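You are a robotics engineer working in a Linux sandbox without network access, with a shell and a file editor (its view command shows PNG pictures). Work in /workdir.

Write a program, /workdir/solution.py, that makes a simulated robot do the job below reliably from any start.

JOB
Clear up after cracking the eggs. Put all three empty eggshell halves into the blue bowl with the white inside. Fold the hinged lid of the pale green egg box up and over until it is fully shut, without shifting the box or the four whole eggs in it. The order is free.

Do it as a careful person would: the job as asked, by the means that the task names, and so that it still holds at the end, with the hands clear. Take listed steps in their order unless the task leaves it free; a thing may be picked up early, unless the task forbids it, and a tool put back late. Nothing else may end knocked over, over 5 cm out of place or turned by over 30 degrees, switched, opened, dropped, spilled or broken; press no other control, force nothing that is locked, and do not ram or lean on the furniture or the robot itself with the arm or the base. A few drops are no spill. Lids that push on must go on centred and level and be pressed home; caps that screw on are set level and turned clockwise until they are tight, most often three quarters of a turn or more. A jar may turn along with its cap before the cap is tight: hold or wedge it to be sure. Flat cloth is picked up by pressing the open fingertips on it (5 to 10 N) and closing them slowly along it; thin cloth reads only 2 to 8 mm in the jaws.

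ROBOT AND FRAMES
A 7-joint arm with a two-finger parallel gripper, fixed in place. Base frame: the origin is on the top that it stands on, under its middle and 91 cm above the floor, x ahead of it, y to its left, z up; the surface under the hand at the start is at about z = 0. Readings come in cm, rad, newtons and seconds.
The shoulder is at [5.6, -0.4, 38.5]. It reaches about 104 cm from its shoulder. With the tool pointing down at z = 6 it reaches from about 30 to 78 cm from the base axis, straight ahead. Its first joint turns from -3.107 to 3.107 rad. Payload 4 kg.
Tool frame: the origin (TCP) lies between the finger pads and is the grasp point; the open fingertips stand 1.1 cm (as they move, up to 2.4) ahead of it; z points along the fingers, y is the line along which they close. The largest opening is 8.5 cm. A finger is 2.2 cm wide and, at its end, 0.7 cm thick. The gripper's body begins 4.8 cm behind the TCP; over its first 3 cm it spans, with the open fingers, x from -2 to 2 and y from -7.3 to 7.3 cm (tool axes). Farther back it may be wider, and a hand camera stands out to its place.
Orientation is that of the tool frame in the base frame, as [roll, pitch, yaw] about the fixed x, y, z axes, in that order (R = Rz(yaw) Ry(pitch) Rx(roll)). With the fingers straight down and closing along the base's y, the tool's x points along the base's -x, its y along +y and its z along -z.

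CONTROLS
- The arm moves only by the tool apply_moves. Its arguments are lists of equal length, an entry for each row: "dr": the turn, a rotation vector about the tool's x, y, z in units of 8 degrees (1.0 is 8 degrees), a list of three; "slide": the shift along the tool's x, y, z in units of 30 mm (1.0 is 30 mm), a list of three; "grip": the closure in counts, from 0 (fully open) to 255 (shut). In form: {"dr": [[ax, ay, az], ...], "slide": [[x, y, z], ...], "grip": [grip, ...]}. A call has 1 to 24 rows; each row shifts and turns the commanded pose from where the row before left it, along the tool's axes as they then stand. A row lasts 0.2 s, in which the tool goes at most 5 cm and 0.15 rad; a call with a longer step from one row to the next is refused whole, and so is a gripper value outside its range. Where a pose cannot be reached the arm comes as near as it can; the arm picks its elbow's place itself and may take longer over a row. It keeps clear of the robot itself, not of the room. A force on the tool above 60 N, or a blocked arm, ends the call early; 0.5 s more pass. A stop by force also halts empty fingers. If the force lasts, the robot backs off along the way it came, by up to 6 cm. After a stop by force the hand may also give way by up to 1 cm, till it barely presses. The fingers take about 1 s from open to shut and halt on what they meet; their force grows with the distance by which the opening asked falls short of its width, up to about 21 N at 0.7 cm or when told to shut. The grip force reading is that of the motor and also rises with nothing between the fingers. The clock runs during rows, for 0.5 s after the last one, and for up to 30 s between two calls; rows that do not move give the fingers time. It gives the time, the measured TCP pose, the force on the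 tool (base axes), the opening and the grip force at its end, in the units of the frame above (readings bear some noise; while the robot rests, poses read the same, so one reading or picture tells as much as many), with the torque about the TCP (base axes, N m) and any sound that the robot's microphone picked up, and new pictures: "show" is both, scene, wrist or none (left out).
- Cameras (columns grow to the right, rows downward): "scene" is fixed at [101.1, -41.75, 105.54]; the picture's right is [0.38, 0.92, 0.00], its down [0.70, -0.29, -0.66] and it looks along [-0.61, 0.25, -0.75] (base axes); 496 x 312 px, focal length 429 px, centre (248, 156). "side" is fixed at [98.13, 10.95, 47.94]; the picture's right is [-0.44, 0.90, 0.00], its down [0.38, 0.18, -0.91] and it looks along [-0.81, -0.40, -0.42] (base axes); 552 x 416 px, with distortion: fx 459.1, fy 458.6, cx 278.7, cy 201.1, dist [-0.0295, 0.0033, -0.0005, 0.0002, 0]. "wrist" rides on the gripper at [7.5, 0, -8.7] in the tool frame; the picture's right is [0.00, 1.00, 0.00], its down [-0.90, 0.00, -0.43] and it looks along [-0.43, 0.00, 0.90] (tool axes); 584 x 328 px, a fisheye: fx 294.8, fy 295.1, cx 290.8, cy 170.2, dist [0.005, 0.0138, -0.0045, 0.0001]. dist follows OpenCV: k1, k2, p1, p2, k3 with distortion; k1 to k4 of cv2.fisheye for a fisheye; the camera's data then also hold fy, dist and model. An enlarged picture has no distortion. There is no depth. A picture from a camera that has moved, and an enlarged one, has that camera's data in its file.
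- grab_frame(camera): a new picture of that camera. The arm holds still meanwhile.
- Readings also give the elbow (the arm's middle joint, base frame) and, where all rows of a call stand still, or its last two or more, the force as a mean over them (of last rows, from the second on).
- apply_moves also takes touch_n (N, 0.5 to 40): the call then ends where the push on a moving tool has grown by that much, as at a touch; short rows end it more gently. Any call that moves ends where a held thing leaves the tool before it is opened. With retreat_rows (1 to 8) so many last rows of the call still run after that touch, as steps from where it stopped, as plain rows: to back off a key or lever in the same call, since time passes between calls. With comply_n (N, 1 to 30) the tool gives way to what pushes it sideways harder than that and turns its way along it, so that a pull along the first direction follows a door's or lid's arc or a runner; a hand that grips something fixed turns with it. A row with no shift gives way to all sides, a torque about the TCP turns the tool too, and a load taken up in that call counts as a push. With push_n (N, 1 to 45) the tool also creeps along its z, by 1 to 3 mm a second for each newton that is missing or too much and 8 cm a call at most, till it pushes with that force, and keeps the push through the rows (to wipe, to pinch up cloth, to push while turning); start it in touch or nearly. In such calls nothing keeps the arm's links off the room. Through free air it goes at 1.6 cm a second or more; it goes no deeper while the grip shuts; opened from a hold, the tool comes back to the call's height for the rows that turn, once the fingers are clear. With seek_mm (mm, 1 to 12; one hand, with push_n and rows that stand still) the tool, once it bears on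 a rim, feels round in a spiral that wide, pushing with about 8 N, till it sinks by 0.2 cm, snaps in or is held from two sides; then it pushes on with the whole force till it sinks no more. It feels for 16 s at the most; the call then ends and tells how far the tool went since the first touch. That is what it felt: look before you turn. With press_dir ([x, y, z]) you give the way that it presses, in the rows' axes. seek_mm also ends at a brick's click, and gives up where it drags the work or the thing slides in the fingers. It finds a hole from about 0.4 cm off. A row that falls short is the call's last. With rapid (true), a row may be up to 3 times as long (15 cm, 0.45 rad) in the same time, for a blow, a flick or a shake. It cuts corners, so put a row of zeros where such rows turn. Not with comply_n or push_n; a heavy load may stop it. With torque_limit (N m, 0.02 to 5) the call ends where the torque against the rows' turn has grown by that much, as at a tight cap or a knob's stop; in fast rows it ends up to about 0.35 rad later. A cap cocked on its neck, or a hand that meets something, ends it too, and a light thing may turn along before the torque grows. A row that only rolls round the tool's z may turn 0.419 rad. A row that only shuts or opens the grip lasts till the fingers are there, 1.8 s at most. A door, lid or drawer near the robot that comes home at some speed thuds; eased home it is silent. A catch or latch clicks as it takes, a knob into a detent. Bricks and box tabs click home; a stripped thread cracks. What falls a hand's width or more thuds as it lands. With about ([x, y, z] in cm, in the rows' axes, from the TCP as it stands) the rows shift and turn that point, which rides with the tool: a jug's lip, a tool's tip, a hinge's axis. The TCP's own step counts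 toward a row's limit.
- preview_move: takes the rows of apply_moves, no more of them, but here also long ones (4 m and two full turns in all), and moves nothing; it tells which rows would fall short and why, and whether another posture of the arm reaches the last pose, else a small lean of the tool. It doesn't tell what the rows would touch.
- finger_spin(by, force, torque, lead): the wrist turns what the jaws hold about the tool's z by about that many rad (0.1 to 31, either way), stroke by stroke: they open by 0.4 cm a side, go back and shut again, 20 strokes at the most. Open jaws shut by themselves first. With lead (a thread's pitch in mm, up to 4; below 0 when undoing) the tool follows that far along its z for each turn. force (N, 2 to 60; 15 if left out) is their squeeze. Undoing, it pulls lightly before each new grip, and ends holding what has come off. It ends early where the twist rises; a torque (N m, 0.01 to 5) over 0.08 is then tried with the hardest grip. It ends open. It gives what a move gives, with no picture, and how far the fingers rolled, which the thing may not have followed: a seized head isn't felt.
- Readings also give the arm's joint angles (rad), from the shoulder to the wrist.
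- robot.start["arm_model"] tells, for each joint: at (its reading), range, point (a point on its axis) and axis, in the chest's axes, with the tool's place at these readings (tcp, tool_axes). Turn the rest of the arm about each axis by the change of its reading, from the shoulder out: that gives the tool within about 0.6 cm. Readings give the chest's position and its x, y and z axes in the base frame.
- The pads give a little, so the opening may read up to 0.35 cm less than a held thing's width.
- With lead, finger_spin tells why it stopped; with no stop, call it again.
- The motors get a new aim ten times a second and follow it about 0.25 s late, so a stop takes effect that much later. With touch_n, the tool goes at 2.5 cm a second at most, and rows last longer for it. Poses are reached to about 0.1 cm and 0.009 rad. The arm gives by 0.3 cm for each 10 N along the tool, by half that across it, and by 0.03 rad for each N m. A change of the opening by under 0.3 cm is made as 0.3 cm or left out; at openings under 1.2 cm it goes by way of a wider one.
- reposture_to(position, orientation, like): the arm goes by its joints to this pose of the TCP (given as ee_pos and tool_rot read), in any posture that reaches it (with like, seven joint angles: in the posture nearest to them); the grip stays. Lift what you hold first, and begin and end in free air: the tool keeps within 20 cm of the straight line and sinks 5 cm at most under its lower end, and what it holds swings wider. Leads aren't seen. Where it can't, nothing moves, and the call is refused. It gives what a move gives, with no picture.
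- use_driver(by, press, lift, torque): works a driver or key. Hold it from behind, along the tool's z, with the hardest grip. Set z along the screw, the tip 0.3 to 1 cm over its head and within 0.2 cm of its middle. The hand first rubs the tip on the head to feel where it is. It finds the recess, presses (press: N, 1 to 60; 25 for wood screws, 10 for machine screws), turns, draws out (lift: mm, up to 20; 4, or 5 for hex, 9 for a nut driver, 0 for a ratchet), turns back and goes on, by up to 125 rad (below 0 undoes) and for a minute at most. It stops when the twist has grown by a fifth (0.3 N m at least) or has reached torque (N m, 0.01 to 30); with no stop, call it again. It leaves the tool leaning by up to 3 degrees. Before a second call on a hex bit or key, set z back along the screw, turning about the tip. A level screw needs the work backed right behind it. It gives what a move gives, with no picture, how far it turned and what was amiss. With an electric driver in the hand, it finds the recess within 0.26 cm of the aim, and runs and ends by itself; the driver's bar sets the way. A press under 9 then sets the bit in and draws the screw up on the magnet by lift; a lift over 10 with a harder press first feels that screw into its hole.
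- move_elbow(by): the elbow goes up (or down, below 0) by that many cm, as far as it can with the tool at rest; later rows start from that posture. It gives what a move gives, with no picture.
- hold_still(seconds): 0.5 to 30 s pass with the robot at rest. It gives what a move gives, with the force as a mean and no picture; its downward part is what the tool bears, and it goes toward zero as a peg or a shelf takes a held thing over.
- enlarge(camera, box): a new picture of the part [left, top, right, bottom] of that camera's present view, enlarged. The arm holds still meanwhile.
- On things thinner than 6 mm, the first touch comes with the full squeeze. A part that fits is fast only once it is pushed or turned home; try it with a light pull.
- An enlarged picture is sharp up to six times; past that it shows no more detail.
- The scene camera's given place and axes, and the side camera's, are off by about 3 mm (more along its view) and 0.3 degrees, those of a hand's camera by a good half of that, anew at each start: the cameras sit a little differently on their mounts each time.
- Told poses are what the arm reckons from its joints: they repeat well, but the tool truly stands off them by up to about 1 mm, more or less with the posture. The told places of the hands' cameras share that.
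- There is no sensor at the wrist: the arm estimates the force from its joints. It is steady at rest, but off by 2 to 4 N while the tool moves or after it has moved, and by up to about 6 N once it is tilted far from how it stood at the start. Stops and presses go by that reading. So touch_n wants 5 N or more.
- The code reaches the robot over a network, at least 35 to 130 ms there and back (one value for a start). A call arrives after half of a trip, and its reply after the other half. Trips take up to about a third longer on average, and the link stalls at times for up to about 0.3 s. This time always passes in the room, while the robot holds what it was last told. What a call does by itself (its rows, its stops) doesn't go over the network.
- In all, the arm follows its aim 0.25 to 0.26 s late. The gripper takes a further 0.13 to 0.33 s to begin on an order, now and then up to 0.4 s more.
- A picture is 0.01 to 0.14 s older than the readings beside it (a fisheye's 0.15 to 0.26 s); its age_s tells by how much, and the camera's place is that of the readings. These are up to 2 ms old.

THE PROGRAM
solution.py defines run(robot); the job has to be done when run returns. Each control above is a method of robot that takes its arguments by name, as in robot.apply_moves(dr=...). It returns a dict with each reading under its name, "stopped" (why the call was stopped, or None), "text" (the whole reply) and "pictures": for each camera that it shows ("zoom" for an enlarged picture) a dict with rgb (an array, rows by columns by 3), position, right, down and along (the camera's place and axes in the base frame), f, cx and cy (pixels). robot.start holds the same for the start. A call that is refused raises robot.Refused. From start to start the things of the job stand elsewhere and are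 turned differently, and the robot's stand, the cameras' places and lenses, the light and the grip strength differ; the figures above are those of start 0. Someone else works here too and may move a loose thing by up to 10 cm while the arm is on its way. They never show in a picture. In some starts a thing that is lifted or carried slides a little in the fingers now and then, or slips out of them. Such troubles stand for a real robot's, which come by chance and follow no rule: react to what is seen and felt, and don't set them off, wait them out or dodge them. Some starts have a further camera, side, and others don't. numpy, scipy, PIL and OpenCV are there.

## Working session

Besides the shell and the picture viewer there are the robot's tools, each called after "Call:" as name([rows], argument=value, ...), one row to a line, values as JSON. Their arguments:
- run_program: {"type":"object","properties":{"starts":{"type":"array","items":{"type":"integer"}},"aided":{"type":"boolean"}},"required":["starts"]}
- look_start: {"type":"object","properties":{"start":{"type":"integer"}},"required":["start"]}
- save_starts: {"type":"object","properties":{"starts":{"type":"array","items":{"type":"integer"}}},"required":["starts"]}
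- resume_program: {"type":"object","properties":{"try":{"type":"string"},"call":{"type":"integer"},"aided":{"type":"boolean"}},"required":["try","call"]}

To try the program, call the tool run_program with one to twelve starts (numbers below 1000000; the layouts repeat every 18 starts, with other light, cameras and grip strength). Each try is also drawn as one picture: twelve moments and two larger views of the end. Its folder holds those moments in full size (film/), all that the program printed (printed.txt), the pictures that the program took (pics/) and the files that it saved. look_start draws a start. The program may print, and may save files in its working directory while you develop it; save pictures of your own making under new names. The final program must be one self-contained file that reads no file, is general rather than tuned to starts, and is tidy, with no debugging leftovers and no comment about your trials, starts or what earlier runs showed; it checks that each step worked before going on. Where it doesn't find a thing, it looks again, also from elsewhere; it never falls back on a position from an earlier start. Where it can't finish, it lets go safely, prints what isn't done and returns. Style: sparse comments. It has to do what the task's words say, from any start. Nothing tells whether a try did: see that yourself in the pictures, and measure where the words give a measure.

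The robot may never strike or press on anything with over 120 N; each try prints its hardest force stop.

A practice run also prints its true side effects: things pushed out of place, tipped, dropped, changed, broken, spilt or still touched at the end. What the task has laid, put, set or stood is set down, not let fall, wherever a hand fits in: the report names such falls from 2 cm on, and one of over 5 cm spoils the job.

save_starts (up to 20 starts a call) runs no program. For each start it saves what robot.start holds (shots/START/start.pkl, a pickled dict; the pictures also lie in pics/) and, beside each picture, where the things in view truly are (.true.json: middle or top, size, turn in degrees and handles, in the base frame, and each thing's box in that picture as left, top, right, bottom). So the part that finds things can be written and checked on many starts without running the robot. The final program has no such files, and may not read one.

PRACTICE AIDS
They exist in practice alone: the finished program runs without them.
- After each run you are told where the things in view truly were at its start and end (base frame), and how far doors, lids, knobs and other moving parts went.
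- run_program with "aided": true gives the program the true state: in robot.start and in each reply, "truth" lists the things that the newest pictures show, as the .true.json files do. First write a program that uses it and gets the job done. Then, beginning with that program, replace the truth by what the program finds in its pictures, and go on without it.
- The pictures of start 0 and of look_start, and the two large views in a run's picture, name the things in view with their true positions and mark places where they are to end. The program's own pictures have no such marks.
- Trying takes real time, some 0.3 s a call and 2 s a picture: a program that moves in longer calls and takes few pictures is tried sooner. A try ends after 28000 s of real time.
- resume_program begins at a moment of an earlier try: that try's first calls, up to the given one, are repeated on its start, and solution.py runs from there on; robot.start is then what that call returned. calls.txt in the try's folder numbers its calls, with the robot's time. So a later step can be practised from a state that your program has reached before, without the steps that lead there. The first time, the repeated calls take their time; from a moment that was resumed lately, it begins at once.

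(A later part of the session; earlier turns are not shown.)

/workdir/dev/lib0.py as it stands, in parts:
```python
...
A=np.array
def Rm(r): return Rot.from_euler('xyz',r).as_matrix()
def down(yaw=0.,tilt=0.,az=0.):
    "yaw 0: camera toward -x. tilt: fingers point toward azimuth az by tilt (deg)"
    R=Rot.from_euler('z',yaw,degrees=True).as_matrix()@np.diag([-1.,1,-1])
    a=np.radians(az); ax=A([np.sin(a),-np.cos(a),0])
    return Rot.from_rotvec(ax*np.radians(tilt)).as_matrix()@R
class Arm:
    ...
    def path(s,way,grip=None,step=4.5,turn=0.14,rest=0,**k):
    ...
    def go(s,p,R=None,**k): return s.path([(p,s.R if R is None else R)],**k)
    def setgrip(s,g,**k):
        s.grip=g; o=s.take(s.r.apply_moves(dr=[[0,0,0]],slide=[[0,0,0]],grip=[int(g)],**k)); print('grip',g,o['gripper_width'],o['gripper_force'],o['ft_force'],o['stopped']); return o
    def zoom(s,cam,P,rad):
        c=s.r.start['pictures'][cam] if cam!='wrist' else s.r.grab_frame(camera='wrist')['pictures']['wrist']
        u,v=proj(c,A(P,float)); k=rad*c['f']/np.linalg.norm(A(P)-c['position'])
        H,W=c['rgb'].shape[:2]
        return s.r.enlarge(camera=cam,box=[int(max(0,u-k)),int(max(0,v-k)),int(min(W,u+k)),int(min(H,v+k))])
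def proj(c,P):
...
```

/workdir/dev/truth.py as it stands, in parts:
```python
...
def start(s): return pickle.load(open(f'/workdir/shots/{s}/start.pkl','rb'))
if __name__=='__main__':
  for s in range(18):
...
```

Call:
run_program(starts=[4], aided=true)

```text
start 4: the program ran to its end; ended at 39 s after 44 calls; force stops 0; side effects: none; picture: runs/003_start4/film.png
truly, at the start (base frame, cm): egg shell middle [36.7, -31.3, 3.7], turned -46.0 degrees; egg bowl middle [4.6, -32.6, 3.4], turned -48.0 degrees; egg shell middle [22.0, -18.8, 1.3], turned 52.0 degrees; egg shell middle [31.9, -16.5, 1.4], turned 61.0 degrees; egg box lid middle [14.7, -41.6, 4.1], turned to 150.0 degrees (shut 0.0, open 150.0); waffle iron lid middle [57.6, -20.2, 19.5], turned to 122.0 degrees (shut 0.0, open 122.0); dishcloth middle [45.9, -24.5, 2.8], its own corners [[56.5, -25.2, 2.5], [46.4, -14.1, 2.5], [45.7, -14.3, 3.1], [56.1, -25.2, 3.1]], 53% lying open; paper towel middle [43.3, -3.2, 0.0], its own corners [[57.8, 3.3, 0.0], [45.9, 12.4, 0.0], [28.8, -9.8, 0.0], [40.8, -18.9, 0.0]], 100% lying open; cutting board middle [42.6, -30.2, 1.1], turned 133.0 degrees; batter ladle middle [34.5, 5.8, 3.0], turned -135.0 degrees; waffle iron middle [73.9, -3.9, 4.7], turned 135.0 degrees
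truly, at the end (base frame, cm): egg shell middle [36.7, -31.3, 3.7], turned -46.0 degrees; egg bowl middle [4.6, -32.6, 3.4], turned -48.0 degrees; egg shell middle [4.7, -32.5, 2.1], turned 52.0 degrees; egg shell middle [31.9, -16.5, 1.4], turned 61.0 degrees; egg box lid middle [14.7, -41.6, 4.1], turned to 150.0 degrees (shut 0.0, open 150.0); cane syrup bottle flip lid middle [-11.7, -40.6, 17.1], turned to -0.0 degrees (shut 0.0, open 150.0); cane syrup bottle middle [-11.7, -40.7, 8.3], turned -145.0 degrees; measuring jug middle [-4.2, -52.3, 7.3], turned -25.0 degrees; egg middle [20.9, -47.8, 3.1], turned -140.0 degrees; egg middle [17.3, -51.3, 3.2], turned 99.0 degrees; egg box middle [22.6, -49.5, 1.7], turned 45.0 degrees; egg middle [24.4, -51.3, 3.2], turned 160.0 degrees; egg middle [20.8, -54.8, 3.1], turned 40.0 degrees; dial middle [10.6, -62.9, 4.8], turned to 0.0 degrees (shut 0.0, open 355.0); kitchen timer middle [10.6, -62.9, 1.7], turned 165.0 degrees; kitchen roll middle [-21.2, -55.2, 11.5], turned 135.0 degrees
truly, parts that move: egg box lid turns from 0 (shut) to 150 (open) degrees: 150 at the start, 150 to 150 on the way, 150 at the end; waffle iron lid turns from 0 (shut) to 122 (open) degrees: 122 at the start, 122 to 122 on the way, 122 at the end; cane syrup bottle flip lid turns from 0 (shut) to 150 (open) degrees: -0 at the start, -0 to -0 on the way, -0 at the end; dial turns from 0 (shut) to 355 (open) degrees: 0 at the start, 0 to 0 on the way, 0 at the end
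0 5.25 0.1 [0.3, -0.5, 0.0] None
grip 120 4.51 0.0 [0.3, -0.5, 0.3] None
grip 140 3.84 0.0 [0.4, -0.6, 0.2] None
grip 180 2.53 0.0 [0.3, -0.4, 0.3] None
grip 220 1.12 0.0 [0.3, -0.5, 0.2] None
grip 255 0.0 28.5 [0.3, -0.5, 0.3] None
grip 0 8.51 0.0 [0.4, -0.1, 0.7] None
t 20.1 at [21.97, -18.79, 2.99] err [-0.03  0.01 -0.01] 0.39 F [0.5, 0.9, 2.0] w 8.51 0.0 q [-0.496, 0.976, 0.497, 2.522, -2.173, 0.492, -0.901]
grip 110 4.83 0.0 [-0.7, 1.2, 0.4] None
grip 125 4.32 0.2 [-0.6, 1.2, 0.4] None
grip 135 4.03 0.1 [-0.6, 1.4, 0.5] None
grip 145 4.0 16.8 [-0.6, 1.3, 0.8] None
grip 160 4.0 23.0 [-0.5, 1.3, 0.5] None
grip 200 4.0 36.6 [0.7, 0.3, 0.6] None
grip 255 4.0 37.2 [0.9, 0.1, 0.7] None
clock: 28.3
ee_pos: [21.97, -18.78, 3.01]
tool_rot: [-3.141, 0.002, 2.358]
ft_force: [0.9, 0.1, 0.7]
mean force: [0.9, 0.33, 0.61]
ft_torque: [-0.03, 0.35, -0.04]
gripper_width: 4.0
gripper_force: 37.2
joint angles: [-0.503, 0.974, 0.497, 2.522, -2.166, 0.497, -0.899]
elbow: [36.39, -17.41, 61.9]
joints allow a turn about the tool's z of: [2.967, -4.363]
chest position: [-0.01, 0.0, 38.49]
chest axes: [[1.0, 0.0, 0.0], [0.0, 1.0, 0.0], [0.0, 0.0, 1.0]]
t 29.9 at [22.03, -18.83, 12.06] err [ 0.03 -0.03  0.06] 0.06 F [0.5, 0.4, -0.7] w 4.0 36.3 q [-1.105, 0.581, -0.316, 2.498, -2.025, -0.192, -1.054]
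t 31.8 at [4.62, -32.57, 13.88] err [ 0.02  0.03 -0.12] 0.06 F [0.3, 0.0, 0.1] w 4.0 36.6 q [-2.105, 0.67, -0.677, 2.231, -2.264, -0.529, -0.045]
STOP stopped in row 22: the force on the tool changed by as much as was asked; the commanded pose now lies on the row's line, as far along as the tool got
t 36.8 at [4.64, -32.6, 3.8] err [0.04 0.   1.8 ] 0.13 F [-0.2, 0.4, 0.1] w 4.0 36.7 q [-1.728, 0.862, -0.15, 2.257, -1.799, -0.115, -0.492]
clock: 36.8
ee_pos: [4.64, -32.6, 3.8]
tool_rot: [3.141, 0.002, 2.36]
ft_force: [-0.2, 0.4, 0.1]
ft_torque: [-0.18, 0.02, 0.13]
gripper_width: 4.0
gripper_force: 36.7
joint angles: [-1.728, 0.862, -0.15, 2.257, -1.799, -0.115, -0.492]
elbow: [0.5, -31.4, 65.91]
joints allow a turn about the tool's z of: [3.665, -3.665]
chest position: [-0.01, 0.0, 38.49]
chest axes: [[1.0, 0.0, 0.0], [0.0, 1.0, 0.0], [0.0, 0.0, 1.0]]
stopped in row 22: the force on the tool changed by as much as was asked; the commanded pose now lies on the row's line, as far along as the tool got
grip 100 5.25 0.0 [-0.6, 0.4, -0.6] None
t 39.3 at [4.6, -32.55, 15.99] err [ 0.    0.05 -0.01] 0.0 F [0.4, -0.4, -0.1] w 5.25 0.1 q [-2.157, 0.627, -0.745, 2.217, -2.342, -0.588, 0.026]
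```

```bash
cd /workdir; ls runs/003_start4 runs/003_start4/pics; head -c 4200 runs/003_start4/printed.txt; cat runs/003_start4/calls.txt | cut -c1-120 | head -20
cat > dev/mont.py <<'E'
import sys,cv2,numpy as np
def mont(ims,out,cols=3,w=540,labels=None):
    o=[]
    for k,im in enumerate(ims):
        lab=labels[k] if labels else ''
        if isinstance(im,str): lab=lab or im.split('/')[-1][:-4]; im=cv2.imread(im)
        s=w/max(im.shape[1],im.shape[0])
        im=cv2.resize(im,None,fx=s,fy=s,interpolation=cv2.INTER_AREA if s<1 else cv2.INTER_CUBIC)
        cv2.putText(im,lab,(4,16),0,0.5,(0,255,0),1); o.append(im)
    while len(o)%cols: o.append(o[0]*0)
    rows=[]
    for i in range(0,len(o),cols):
        H=max(x.shape[0] for x in o[i:i+cols])
        rows.append(np.hstack([cv2.copyMakeBorder(x,0,H-x.shape[0],0,max(0,w-x.shape[1]),0)[:,:w] for x in o[i:i+cols]]))
    cv2.imwrite(out,np.vstack(rows))
if __name__=='__main__': mont(sys.argv[4:],sys.argv[1],int(sys.argv[2]),int(sys.argv[3]))
E
python3 dev/mont.py dev/v.png 4 480 runs/003_start4/pics/*zoom*.png
```

```text
runs/003_start4:
calls.txt
film
film.png
pics
printed.txt
solution.py

runs/003_start4/pics:
000_scene.json
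000_scene.png
000_side.json
000_side.png
000_wrist.json
000_wrist.png
003_zoom.json
003_zoom.png
004_zoom.json
004_zoom.png
005_zoom.json
005_zoom.png
006_zoom.json
006_zoom.png
007_zoom.json
007_zoom.png
008_scene.json
008_scene.png
008_wrist.json
008_wrist.png
009_zoom.json
009_zoom.png
010_scene.json
010_scene.png
010_wrist.json
010_wrist.png
011_wrist.json
011_wrist.png
012_zoom.json
012_zoom.png
013_wrist.json
013_wrist.png
014_wrist.json
014_wrist.png
015_zoom.json
015_zoom.png
020_zoom.json
020_zoom.png
025_zoom.json
025_zoom.png
028_wrist.json
028_wrist.png
029_zoom.json
029_zoom.png
038_zoom.json
038_zoom.png
039_wrist.json
039_wrist.png
040_zoom.json
040_zoom.png
041_wrist.json
041_wrist.png
043_zoom.json
043_zoom.png
044_wrist.json
044_wrist.png
045_wrist.json
045_wrist.png
047_wrist.json
047_wrist.png
048_wrist.json
048_wrist.png
049_zoom.json
049_zoom.png
t 0.7 at [43.99, -13.0, 36.01] err [-0.01  0.    0.01] 0.12 F [0.6, 0.0, -0.3] w 8.51 0.1 q [0.384, 0.358, 0.981, 1.724, -0.316, 1.227, -2.466]
t 2.1 at [35.92, -13.07, 21.96] err [-0.08 -0.07 -0.04] 0.25 F [0.4, -0.4, 0.5] w 8.51 0.1 q [0.241, 0.429, 0.869, 2.187, -0.497, 0.735, -2.176]
2.10 times; it has an f, cx and cy of its own
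{'position': array([73.27, 68.04, 65.41]), 'right': array([-0.8636,  0.5042,  0.    ]), 'down': array([ 0.1992,  0.3411, -0.9187]), 'along': array([-0.4632, -0.7934, -0.395 ]), 'f': 1161.5, 'cx': 383.8, 'cy': 263.5, 'age_s': 0.101, 'rgb': (417, 552, 3)}
t 5.3 at [36.08, -12.89, 22.01] err [0.08 0.11 0.01] 0.29 F [-0.5, -0.2, 0.0] w 8.51 0.0 q [0.548, 1.058, 1.749, 2.196, -1.052, 1.403, -3.06]
t 7.1 at [21.97, -18.84, 19.99] err [-0.03 -0.04 -0.01] 0.34 F [1.2, 0.2, 1.1] w 8.51 0.1 q [0.112, 0.562, 1.386, 2.452, -0.848, 0.777, -1.998]
{'position': array([ 16.63, -13.65,  28.77]), 'right': array([0.7038, 0.7104, 0.0033]), 'down': array([ 0.6402, -0.6363,  0.4304]), 'along': array([ 0.308 , -0.3007, -0.9026]), 'f': 1569.2, 'cx': 293.6, 'cy': 595.7, 'age_s': 0.176, 'rgb': (584, 584, 3)}
t 8.9 at [21.93, -18.76, 7.93] err [-0.07  0.04 -0.07] 0.49 F [0.4, 0.5, 0.3] w 8.51 0.1 q [-0.539, 0.752, 0.445, 2.531, -1.847, 0.305, -1.197]
grip 60 6.53 0.0 [0.6, 0.0, 0.8] None
grip 100 5.25 0.1 [0.3, -0.5, 0.0] None
grip 120 4.51 0.0 [0.3, -0.5, 0.3] None
grip 140 3.84 0.0 [0.4, -0.6, 0.2] None
grip 180 2.53 0.0 [0.3, -0.4, 0.3] None
grip 220 1.12 0.0 [0.3, -0.5, 0.2] None
grip 255 0.0 28.5 [0.3, -0.5, 0.3] None
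grip 0 8.51 0.0 [0.4, -0.1, 0.7] None
t 20.1 at [21.97, -18.79, 2.99] err [-0.03  0.01 -0.01] 0.39 F [0.5, 0.9, 2.0] w 8.51 0.0 q [-0.496, 0.976, 0.497, 2.522, -2.173, 0.492, -0.901]
grip 110 4.83 0.0 [-0.7, 1.2, 0.4] None
grip 125 4.32 0.2 [-0.6, 1.2, 0.4] None
grip 135 4.03 0.1 [-0.6, 1.4, 0.5] None
grip 145 4.0 16.8 [-0.6, 1.3, 0.8] None
grip 160 4.0 23.0 [-0.5, 1.3, 0.5] None
grip 200 4.0 36.6 [0.7, 0.3, 0.6] None
grip 255 4.0 37.2 [0.9, 0.1, 0.7] None
clock: 28.3
ee_pos: [21.97, -18.78, 3.01]
tool_rot: [-3.141, 0.002, 2.358]
ft_force: [0.9, 0.1, 0.7]
mean force: [0.9, 0.33, 0.61]
ft_torque: [-0.03, 0.35, -0.04]
gripper_width: 4.0
gripper_force: 37.2
joint angles: [-0.503, 0.974, 0.497, 2.522, -2.166, 0.497, -0.899]
elbow: [36.39, -17.41, 61.9]
joints allow a turn about the tool's z of: [2.967, -4.363]
chest position: [-0.01, 0.0, 38.49]
chest axes: [[1.0, 0.0, 0.0], [0.0, 1.0, 0.0], [0.0, 0.0, 1.0]]
t 29.9 at [22.03, -18.83, 12.06] err [ 0.03 -0.03  0.06] 0.06 F [0.5, 0.4, -0.7] w 4.0 36.3 q [-1.105, 0.581, -0.316, 2.498, -2.025, -0.192, -1.054]
t 31.8 at [4.62, -32.57, 13.88] err [ 0.02  0.03 -0.12] 0.06 F [0.3, 0.0, 0.1] w 4.0 36.6 q [-2.105, 0.67, -0.677, 2.231, -2.264, -0.529, -0.045]
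STOP stopped in row 22: the force on the tool changed by as much as was asked; the commanded pose now lies on the row's line, as far along as the tool got
t 36.8 at [4.64, -32.6, 3.8] err [0.04 0.   1.8 ] 0.13 F [-0.2, 0.4, 0.1] w 4.0 36.7 q [-1.728, 0.862, -0.15, 2.257, -1.799, -0.115, -0.492]
clock: 36.8
ee_pos: [4.64, -32.6, 3.8]
tool_rot: [3.141, 0.002, 2.36]
ft_force: [-0.2, 0.4, 0.1]
ft_torque: [-0.18, 0.02, 0.13]
gripper_width: 4.0
gripper_force: 36.7
joint angles: [-1.728, 0.862, -0.15, 2.257, -1.799, -0.115, -0.492]
elbow: [0.5, -31.4, 65.91]
joints allow a turn about the tool's z of: [3.665, -3.665]
chest position: [-0.01, 0.0, 38.49]
chest axes: [[1.0, 0.0, 0.0], [0.0, 1.0, 0.0], [0.0, 0.0, 1.0]]
stopped in row 22: the force on the tool changed by as much as was asked; the commanded pose now lies on the row's line, as far along as the tool got
grip 100 5.25 0.0 [-0.6, 0.4, -0.6] None
t 39.3 at [4.6, -32.55, 15.99] err [ 0.    0.05 -0.01] 0.0 F [0.4, -0.4, -0.1] w 5.25 0.1 q [-2.157, 0.627, -0.745, 2.217, -2.342, -0.588, 0.026]
1 0.7 s apply_moves
2 2.1 s apply_moves
3 2.1 s enlarge
4 2.2 s enlarge
5 2.2 s enlarge
6 2.2 s enlarge
7 2.3 s enlarge
8 5.3 s apply_moves
9 5.3 s enlarge
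10 7.1 s apply_moves
11 7.1 s grab_frame
12 7.2 s enlarge
13 8.9 s apply_moves
14 9.0 s grab_frame
15 9.0 s enlarge
16 10.2 s apply_moves
17 11.3 s apply_moves
18 12.4 s apply_moves
19 12.5 s enlarge
20 13.6 s apply_moves
```

View /workdir/dev/v.png

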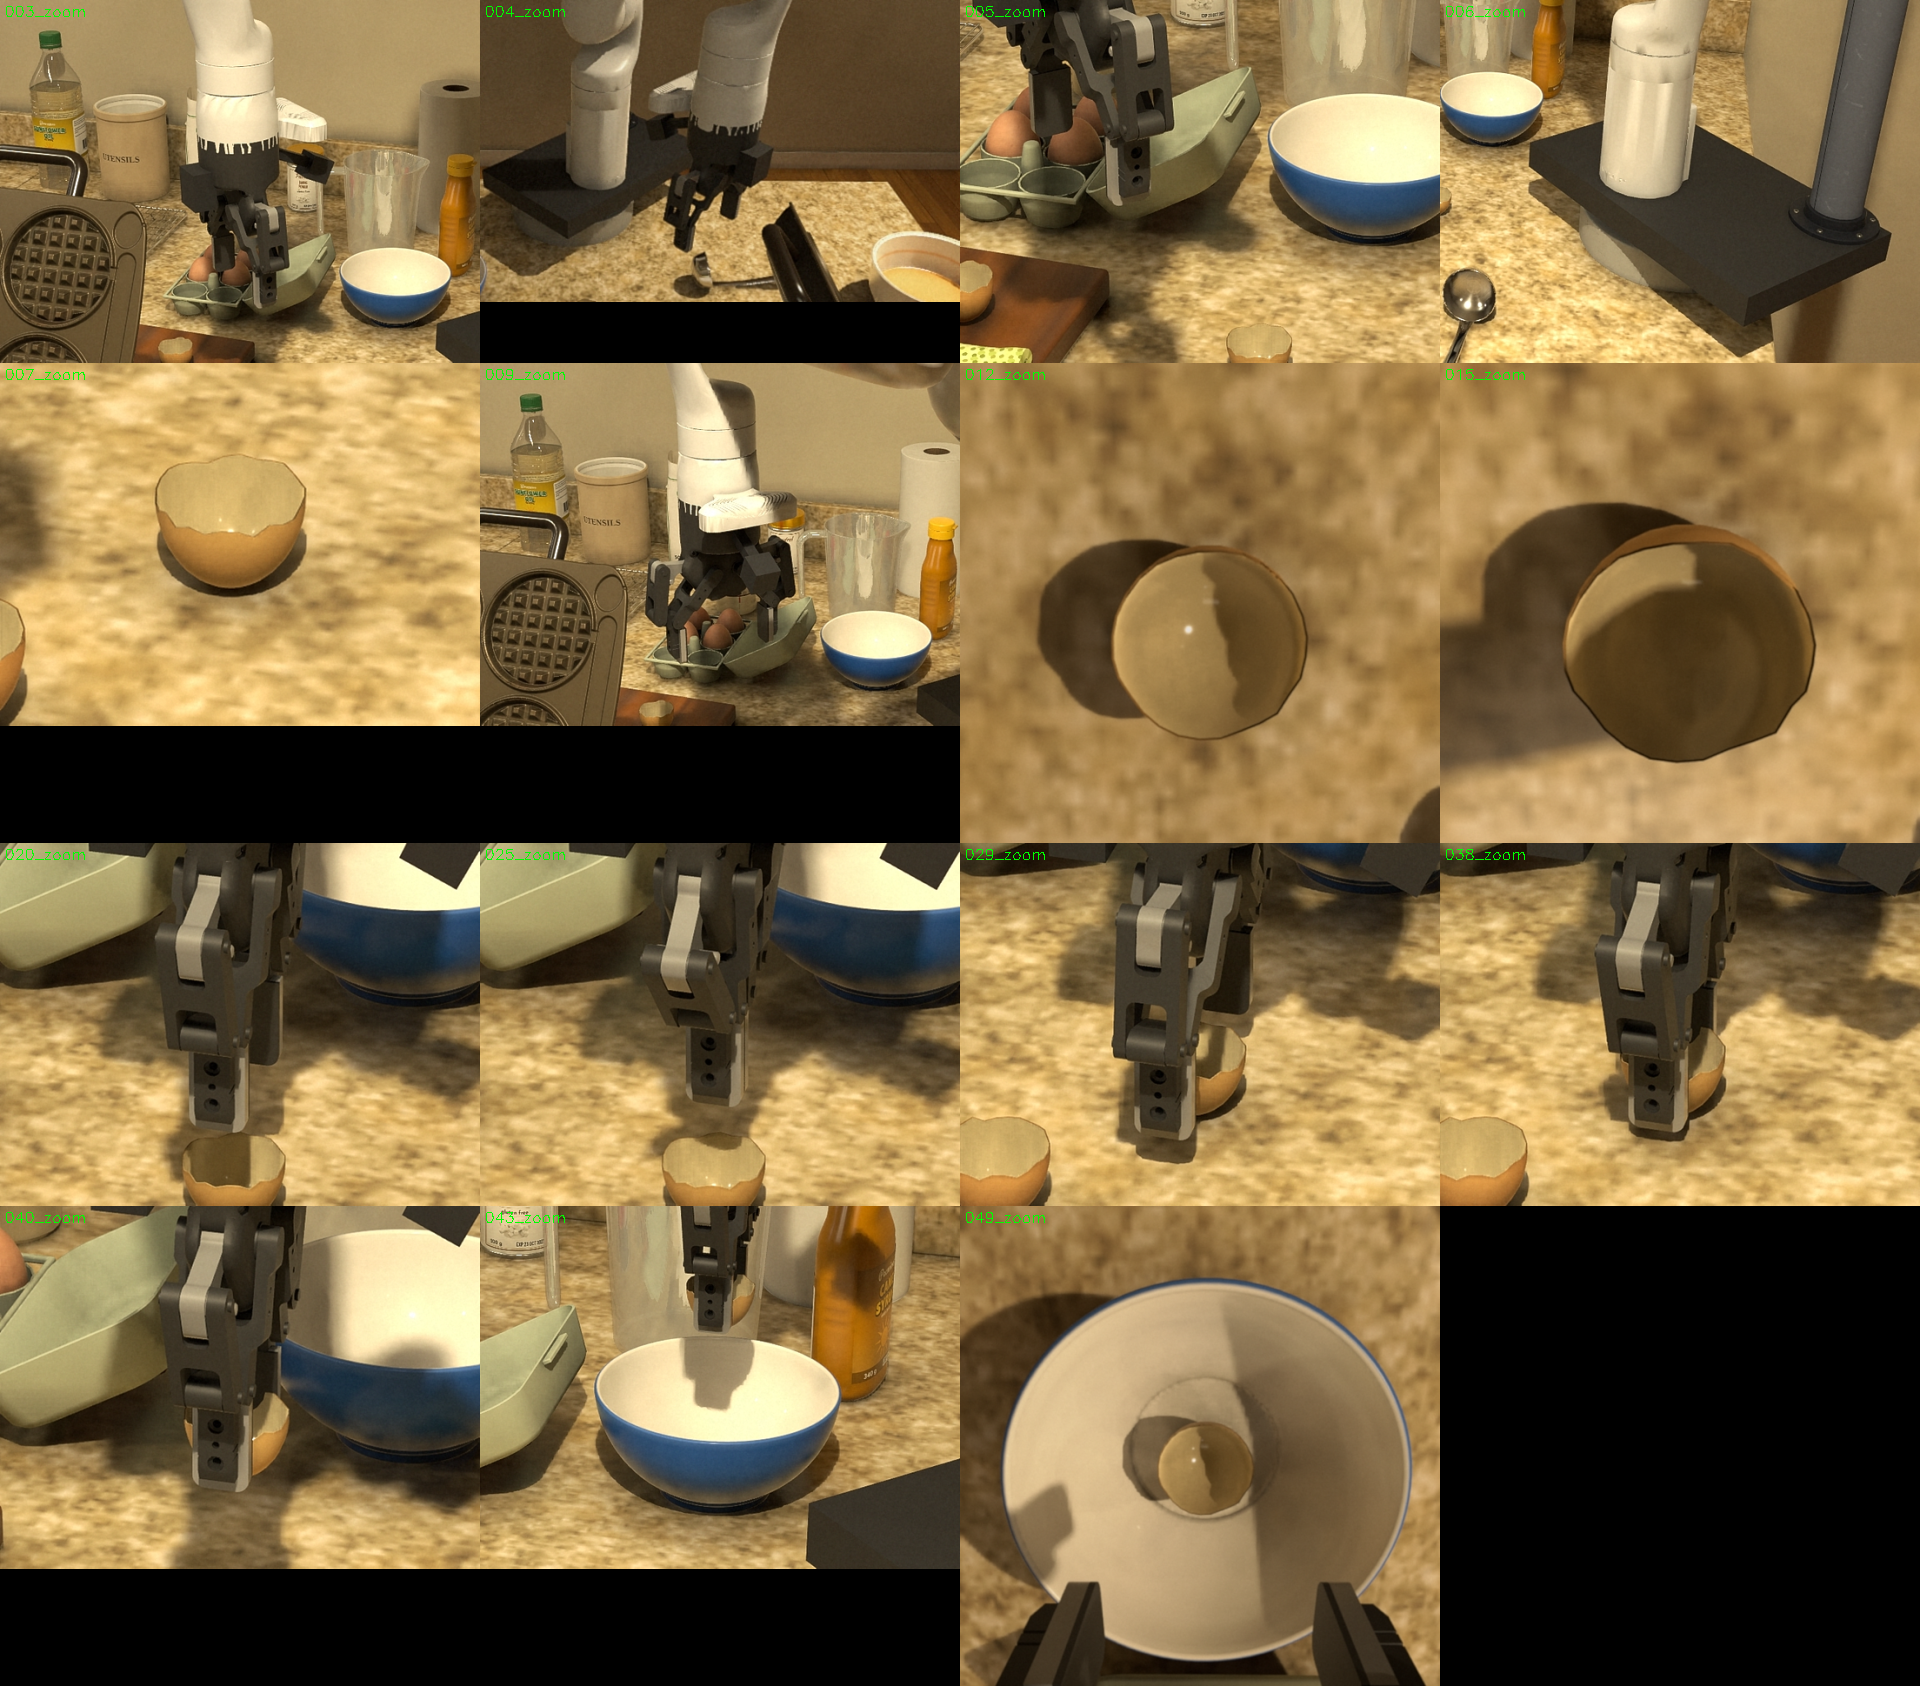

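```bash
cd /workdir; cat > dev/e2.py <<'E'
def T(o,n): return [t for t in o['truth'] if t['name']==n]
def run(robot):
    a=Arm(robot)
    L=T(robot.start,'egg box lid')[0]; H=A(L['pivot']); ey=-A(L['axis']); ez=A([0,0,1.]); ex=np.cross(ey,ez)
    c=robot.start['pictures']['side']
    # hand geometry, seen along tool y and x
    P=A([42,-18,22.]); v=P+[0,0,10]-c['position']; v/=np.linalg.norm(v); print('view',v)
    r=np.cross(v,ez); r/=np.linalg.norm(r); d=np.cross(v,r)
    a.go(P+[0,0,10],down(30))
    R1=np.stack([np.cross(v,d),v,d],1)
    if R1[1,0]>0: R1=R1@np.diag([-1,-1,1])
    a.go(P,R1); a.zoom('side',a.p-10*a.R[:,2],15); print('HAND',a.o['ee_pos'],a.o['tool_rot'])
    a.go(P,R1@Rot.from_euler('z',-90,degrees=True).as_matrix()); a.zoom('side',a.p-10*a.R[:,2],15); print('HAND',a.o['ee_pos'],a.o['tool_rot'])
    for g in (80,135,255):
        a.setgrip(g); a.zoom('side',a.p-4*a.R[:,2],9)
    a.setgrip(0)
    a.go(H+[0,0,20]+ey*0,down(90),show='wrist')
    a.zoom('wrist',H,13)
    a.setgrip(250)
    az=np.degrees(np.arctan2(-ey[1],-ey[0]))
    R=down(90,45,az)
    def pt(ang,u=8.3,n=5.6,y=6.0):
        t=np.radians(ang); return H+ey*y+(u*np.cos(t)-n*np.sin(t))*ex+(u*np.sin(t)+n*np.cos(t))*ez
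    tcp=lambda q:q-2.4*R[:,2]
    a.go(tcp(pt(150,y=14))+[0,0,14],R,show='wrist')
    a.go(tcp(pt(148,y=11)),R,show='wrist')
    a.zoom('scene',H,14)
    a.go(tcp(pt(148)),R,step=1,show='wrist')
    a.zoom('scene',H,14)
    for ang in (140,130,115,100,85,70,55,40,25):
        o=a.go(tcp(pt(ang)),R,step=0.7,show='scene')
        print(ang,[t['now'] for t in T(o,'egg box lid')],[(t['centre'],t['yaw']) for t in T(o,'egg box')], o['text'].split('chest axes')[1][50:])
        if ang in (115,85,55,25): a.zoom('scene',H,14)
    a.go(a.p+[0,0,10],show='scene'); o=a.o
    print([t['now'] for t in T(o,'egg box lid')],[(t['centre'],t['yaw']) for t in T(o,'egg box')])
    a.zoom('side',H+ex*5,10)
E
cat dev/lib0.py dev/e2.py > solution.py
```

```text
(no output)
```

Call:
run_program(starts=[2], aided=true)

```text
start 2: the program ran to its end; ended at 38 s after 36 calls; force stops 0; side effects: none; picture: runs/004_start2/film.png
truly, at the start (base frame, cm): egg shell middle [51.9, -6.5, 3.7], turned 122.0 degrees; egg bowl middle [20.3, -23.3, 3.4], turned -40.0 degrees; egg shell middle [24.2, 0.2, 1.3], turned -128.0 degrees; egg shell middle [35.5, -5.7, 1.4], turned -57.0 degrees; egg box lid middle [39.8, -24.0, 4.1], turned to 150.0 degrees (shut 0.0, open 150.0); egg middle [53.5, -24.0, 3.2], turned -155.0 degrees; egg middle [48.5, -24.0, 3.1], turned -95.0 degrees; egg middle [48.5, -29.1, 3.2], turned 144.0 degrees; egg middle [53.4, -29.1, 3.1], turned 85.0 degrees; egg box middle [51.0, -24.0, 1.7], turned 90.0 degrees; waffle iron plug middle [76.5, -14.7, 6.2], turned 180.0 degrees; dial middle [52.0, -42.0, 4.8], turned to 0.0 degrees (shut 0.0, open 355.0); cutting board middle [51.5, 3.8, 1.1], turned 178.0 degrees; kitchen timer middle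 [52.0, -42.0, 1.7], turned -150.0 degrees; waffle iron lid middle [55.0, 21.5, 19.5], turned to 122.0 degrees (shut 0.0, open 122.0); cane syrup bottle flip lid middle [20.4, -42.0, 17.1], turned to -0.0 degrees (shut 0.0, open 150.0)
truly, at the end (base frame, cm): egg shell middle [51.9, -6.5, 3.7], turned 122.0 degrees; egg bowl middle [20.3, -23.3, 3.4], turned -40.0 degrees; egg shell middle [24.2, 0.2, 1.3], turned -128.0 degrees; egg shell middle [35.5, -5.7, 1.4], turned -57.0 degrees; egg box lid middle [51.0, -24.1, 5.9], turned to -0.0 degrees (shut 0.0, open 150.0); egg middle [53.4, -24.1, 3.2], turned -154.0 degrees; egg middle [48.5, -24.2, 3.1], turned -94.0 degrees; egg box middle [50.9, -24.1, 1.7], turned 91.0 degrees; egg middle [48.5, -29.2, 3.2], turned 145.0 degrees; egg middle [53.5, -29.1, 3.1], turned 86.0 degrees; cutting board middle [51.5, 3.8, 1.1], turned 178.0 degrees; waffle iron plug middle [76.5, -14.7, 6.2], turned 180.0 degrees; dial middle [52.0, -42.0, 4.8], turned to 0.0 degrees (shut 0.0, open 355.0); dishcloth middle [49.8, 10.1, 2.8], its own corners [[57.8, 17.1, 2.5], [42.8, 17.8, 2.5], [42.4, 17.2, 3.1], [57.5, 16.9, 3.1]], 53% lying open; kitchen timer middle [52.0, -42.0, 1.7], turned -150.0 degrees; measuring jug middle [34.0, -45.0, 7.3], turned 20.0 degrees
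truly, parts that move: egg box lid turns from 0 (shut) to 150 (open) degrees: 150 at the start, -0 to 150 on the way, -0 at the end; dial turns from 0 (shut) to 355 (open) degrees: 0 at the start, 0 to 0 on the way, 0 at the end; waffle iron lid turns from 0 (shut) to 122 (open) degrees: 122 at the start, 122 to 122 on the way, 122 at the end; cane syrup bottle flip lid turns from 0 (shut) to 150 (open) degrees: -0 at the start, -0 to -0 on the way, -0 at the end
ne
t 17.4 at [45.77, -24.0, 23.46] err [ 0.07  0.   -0.04] 0.26 F [-0.9, -0.8, 0.0] w 8.52 0.0 q [-0.291, 0.569, 0.382, 1.71, -0.257, 0.915, -0.791]
grip 250 0.24 0.0 [-1.0, 0.4, -0.8] None
t 21.4 at [35.61, -8.35, 18.48] err [-0.1  -0.05 -0.02] 0.58 F [-0.5, 1.7, 1.3] w 0.24 0.2 q [1.093, 0.911, 0.969, 2.288, 0.106, 0.482, -1.932]
t 22.9 at [35.75, -11.14, 4.76] err [ 0.06  0.16 -0.09] 0.38 F [-0.5, 0.9, 1.0] w 0.24 0.0 q [0.894, 1.274, 0.724, 2.246, -0.066, 0.148, -1.99]
t 24.8 at [35.73, -16.33, 4.85] err [ 0.04 -0.03  0.  ] 0.45 F [-0.9, 1.6, 2.1] w 0.24 0.0 q [0.749, 1.293, 0.749, 2.295, -0.026, -0.01, -1.916]
t 25.8 at [35.74, -16.34, 6.28] err [-0.   -0.04  0.04] 0.12 F [-1.1, 0.8, 1.3] w 0.24 0.0 q [0.764, 1.262, 0.775, 2.307, -0.017, 0.014, -1.901]
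140 [138.7] [([50.9, -24.1, 1.7], 91.0)] 0]]
t 27.0 at [36.05, -16.27, 7.95] err [-0.03  0.03 -0.01] 0.1 F [-0.4, 2.2, 0.4] w 0.24 0.1 q [0.773, 1.215, 0.805, 2.313, -0.003, 0.047, -1.876]
130 [129.1] [([50.9, -24.1, 1.7], 91.0)] 0]]
t 28.4 at [37.21, -16.29, 10.3] err [ 0.09  0.01 -0.05] 0.13 F [-0.8, -1.0, 1.2] w 0.24 0.0 q [0.782, 1.147, 0.85, 2.297, 0.021, 0.113, -1.84]
115 [114.1] [([50.9, -24.1, 1.7], 91.0)] 0]]
t 29.8 at [38.73, -16.28, 12.47] err [-0.01  0.02  0.07] 0.1 F [-1.3, 1.4, 1.5] w 0.24 0.0 q [0.773, 1.077, 0.869, 2.26, 0.168, 0.194, -1.927]
100 [100.9] [([50.9, -24.1, 1.7], 91.0)] 0]]
t 31.2 at [40.8, -16.35, 13.94] err [-0.04 -0.05 -0.01] 0.32 F [-1.1, 0.9, 1.8] w 0.24 0.0 q [0.756, 1.028, 0.881, 2.201, 0.18, 0.269, -1.892]
85 [87.8] [([50.9, -24.1, 1.7], 91.0)] 0]]
t 32.6 at [43.35, -16.33, 14.91] err [ 0.07 -0.03 -0.  ] 0.31 F [-1.3, 0.9, 1.9] w 0.24 0.1 q [0.75, 1.025, 0.901, 2.117, 0.136, 0.354, -1.822]
70 [74.0] [([50.9, -24.1, 1.7], 91.0)] 0]]
t 34.0 at [45.83, -16.31, 15.15] err [-0.04 -0.01 -0.06] 0.43 F [-0.3, 0.0, 0.9] w 0.24 0.1 q [0.717, 1.018, 0.887, 2.037, 0.131, 0.412, -1.799]
55 [60.5] [([50.9, -24.1, 1.7], 91.0)] 0]]
t 35.4 at [48.49, -16.31, 14.83] err [ 0.03 -0.01  0.01] 0.48 F [-0.5, 2.1, 0.4] w 0.24 0.0 q [0.696, 1.051, 0.88, 1.95, 0.12, 0.463, -1.798]
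40 [45.6] [([50.9, -24.1, 1.7], 91.0)] 0]]
t 36.8 at [50.8, -16.24, 13.79] err [-0.06  0.06  0.01] 0.26 F [-0.6, 2.1, 0.6] w 0.24 0.1 q [0.66, 1.084, 0.853, 1.862, 0.106, 0.511, -1.787]
25 [-0.0] [([50.9, -24.1, 1.7], 91.0)] 0]]
heard: click
t 38.0 at [50.82, -16.26, 23.85] err [ 0.02 -0.02  0.06] 0.26 F [1.4, 1.0, 2.0] w 0.24 0.1 q [0.7, 0.86, 0.927, 1.848, 0.211, 0.684, -1.721]
[-0.0] [([50.9, -24.1, 1.7], 91.0)]
```

```bash
cd /workdir; head -c 1900 runs/004_start2/printed.txt; ls runs/004_start2/pics/*zoom*.png; python3 dev/mont.py dev/v.png 4 480 $(ls runs/004_start2/pics/*zoom*.png | tail -n +6)
```

```text
view [-0.92563772 -0.33153534 -0.18242569]
t 1.4 at [41.96, -17.99, 32.05] err [-0.04  0.01  0.05] 0.4 F [-0.8, -0.4, -0.8] w 8.52 0.0 q [-0.007, 0.342, 0.618, 1.791, -0.229, 1.08, -1.904]
t 3.9 at [42.08, -18.04, 21.96] err [ 0.08 -0.04 -0.04] 0.55 F [0.2, -0.7, -0.3] w 8.52 0.1 q [-0.463, 0.415, 0.147, 2.054, -0.358, 0.597, -0.349]
HAND [42.08, -18.04, 21.96] [-2.966, -0.002, -1.232]
t 7.2 at [41.93, -17.92, 21.95] err [-0.07  0.08 -0.05] 0.43 F [0.2, 0.6, -0.4] w 8.52 0.0 q [-0.805, 0.433, -0.293, 2.056, -0.045, 0.546, 0.925]
HAND [41.93, -17.92, 21.95] [3.138, -0.19, 0.344]
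grip 80 5.83 0.1 [0.2, 0.6, -0.4] None
grip 135 4.03 0.2 [0.2, 0.5, -0.3] None
grip 255 0.0 32.8 [0.3, 0.7, -0.4] None
grip 0 8.52 0.2 [0.2, 0.4, -0.3] None
t 17.4 at [45.77, -24.0, 23.46] err [ 0.07  0.   -0.04] 0.26 F [-0.9, -0.8, 0.0] w 8.52 0.0 q [-0.291, 0.569, 0.382, 1.71, -0.257, 0.915, -0.791]
grip 250 0.24 0.0 [-1.0, 0.4, -0.8] None
t 21.4 at [35.61, -8.35, 18.48] err [-0.1  -0.05 -0.02] 0.58 F [-0.5, 1.7, 1.3] w 0.24 0.2 q [1.093, 0.911, 0.969, 2.288, 0.106, 0.482, -1.932]
t 22.9 at [35.75, -11.14, 4.76] err [ 0.06  0.16 -0.09] 0.38 F [-0.5, 0.9, 1.0] w 0.24 0.0 q [0.894, 1.274, 0.724, 2.246, -0.066, 0.148, -1.99]
t 24.8 at [35.73, -16.33, 4.85] err [ 0.04 -0.03  0.  ] 0.45 F [-0.9, 1.6, 2.1] w 0.24 0.0 q [0.749, 1.293, 0.749, 2.295, -0.026, -0.01, -1.916]
t 25.8 at [35.74, -16.34, 6.28] err [-0.   -0.04  0.04] 0.12 F [-1.1, 0.8, 1.3] w 0.24 0.0 q [0.764, 1.262, 0.775, 2.307, -0.017, 0.014, -1.901]
140 [138.7] [([50.9, -24.1, 1.7], 91.0)] 0]]
t 27.0 at [36.05, -16.27, 7.95] err [-0.03  0.03 -0.01] 0.1 F [-0.4, 2.2, 0.4] w 0.24 0.1 q [0.773, 1.215, 0.805, 2.313, -0.003, 0.047, -1.876]
130 [129.1] [([50.9, -24.1, 1.7], 91.0)] 0]]
t 28.4 at [37.21, -16.29, 10.3] err [ 0.09  0.01 -0.05] 0.13 F [-0.8, -1.0, 1.2] w 0.24 0.0 q [0.782, 1.147, 0.85, 2.297, 0.021, 0.113, -1.84]
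115 [114.1] [([5runs/004_start2/pics/003_zoom.png
runs/004_start2/pics/006_zoom.png
runs/004_start2/pics/008_zoom.png
runs/004_start2/pics/010_zoom.png
runs/004_start2/pics/012_zoom.png
runs/004_start2/pics/017_zoom.png
runs/004_start2/pics/022_zoom.png
runs/004_start2/pics/025_zoom.png
runs/004_start2/pics/029_zoom.png
runs/004_start2/pics/032_zoom.png
runs/004_start2/pics/035_zoom.png
runs/004_start2/pics/038_zoom.png
runs/004_start2/pics/040_zoom.png
```

View /workdir/dev/v.png

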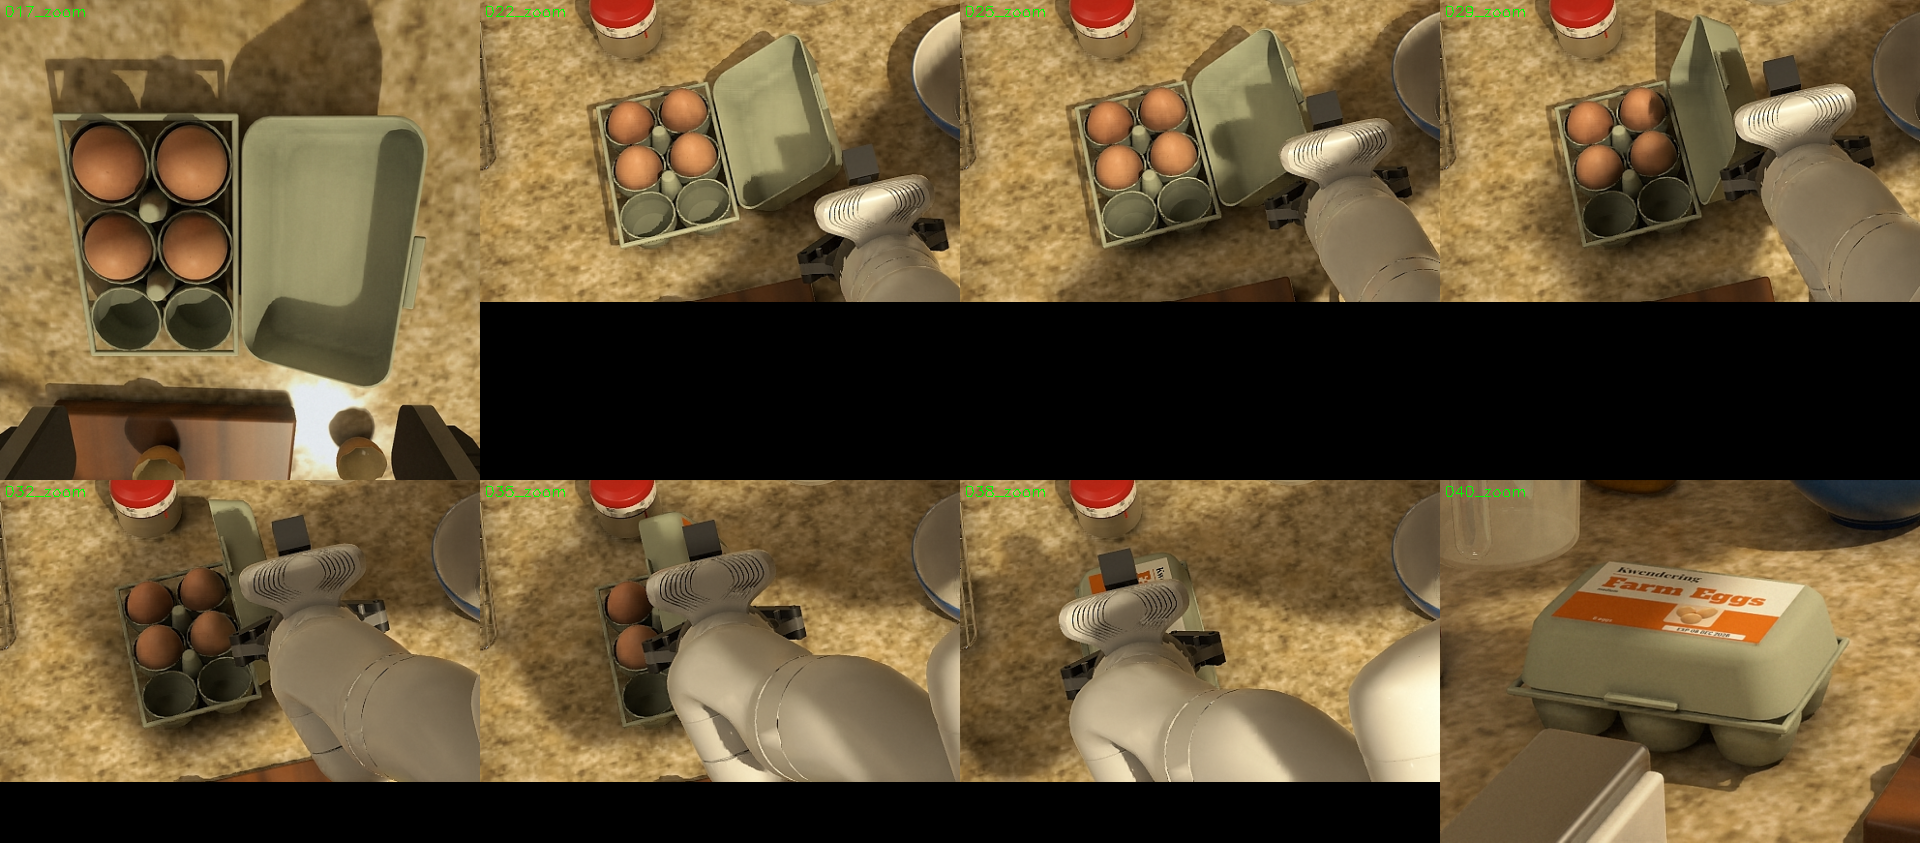

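```bash
cd /workdir; cat > dev/cam.py <<'E'
import json,cv2,numpy as np,sys
sys.path.insert(0,'/workdir/dev')
from lib0 import *
def load(f):
    f=f[:-4] if f.endswith('.png') else f
    c=json.load(open(f+'.json'))
    for k in('position','right','down','along','dist'):
        if k in c: c[k]=A(c[k],float)
    c['rgb']=cv2.imread(f+'.png')[:,:,::-1].copy(); return c
E
python3 - <<'E'
import sys; sys.path.insert(0,'/workdir/dev')
from cam import *; from mont import mont
d='/workdir/runs/004_start2/pics/'
out=[]
for f,p,r,ax in [('003',[42.08,-18.04,21.96],[-2.966,-0.002,-1.232],0),('006',[41.93,-17.92,21.95],[3.138,-0.19,0.344],1),('008',[41.93,-17.92,21.95],[3.138,-0.19,0.344],1),('010',[41.93,-17.92,21.95],[3.138,-0.19,0.344],1),('012',[41.93,-17.92,21.95],[3.138,-0.19,0.344],1)]:
    c=load(d+f+'_zoom'); R=Rm(r); p=A(p); S=1.5
    im=(255*(c['rgb'][:,:,::-1]/255.)**0.6).astype(np.uint8)
    im=cv2.resize(im,None,fx=S,fy=S,interpolation=cv2.INTER_CUBIC)
    for a in range(-10,13,2):
        for z in range(-24,5,2):
            u,v=proj(c,p+R[:,ax]*a+R[:,2]*z)*S
            cv2.circle(im,(int(u),int(v)),2 if a and z else 3,(0,255,0) if a and z else (0,0,255),-1)
            if a==-10 or (a==-6 and f>'007'): cv2.putText(im,str(z),(int(u)-30,int(v)+4),0,0.45,(255,0,0),1)
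            if z==4: cv2.putText(im,str(a),(int(u)-6,int(v)+14),0,0.45,(255,0,0),1)
    out.append(im[:,100:-100])
mont(out,'/workdir/dev/v.png',3,630)
E
```

```text
(no output)
```

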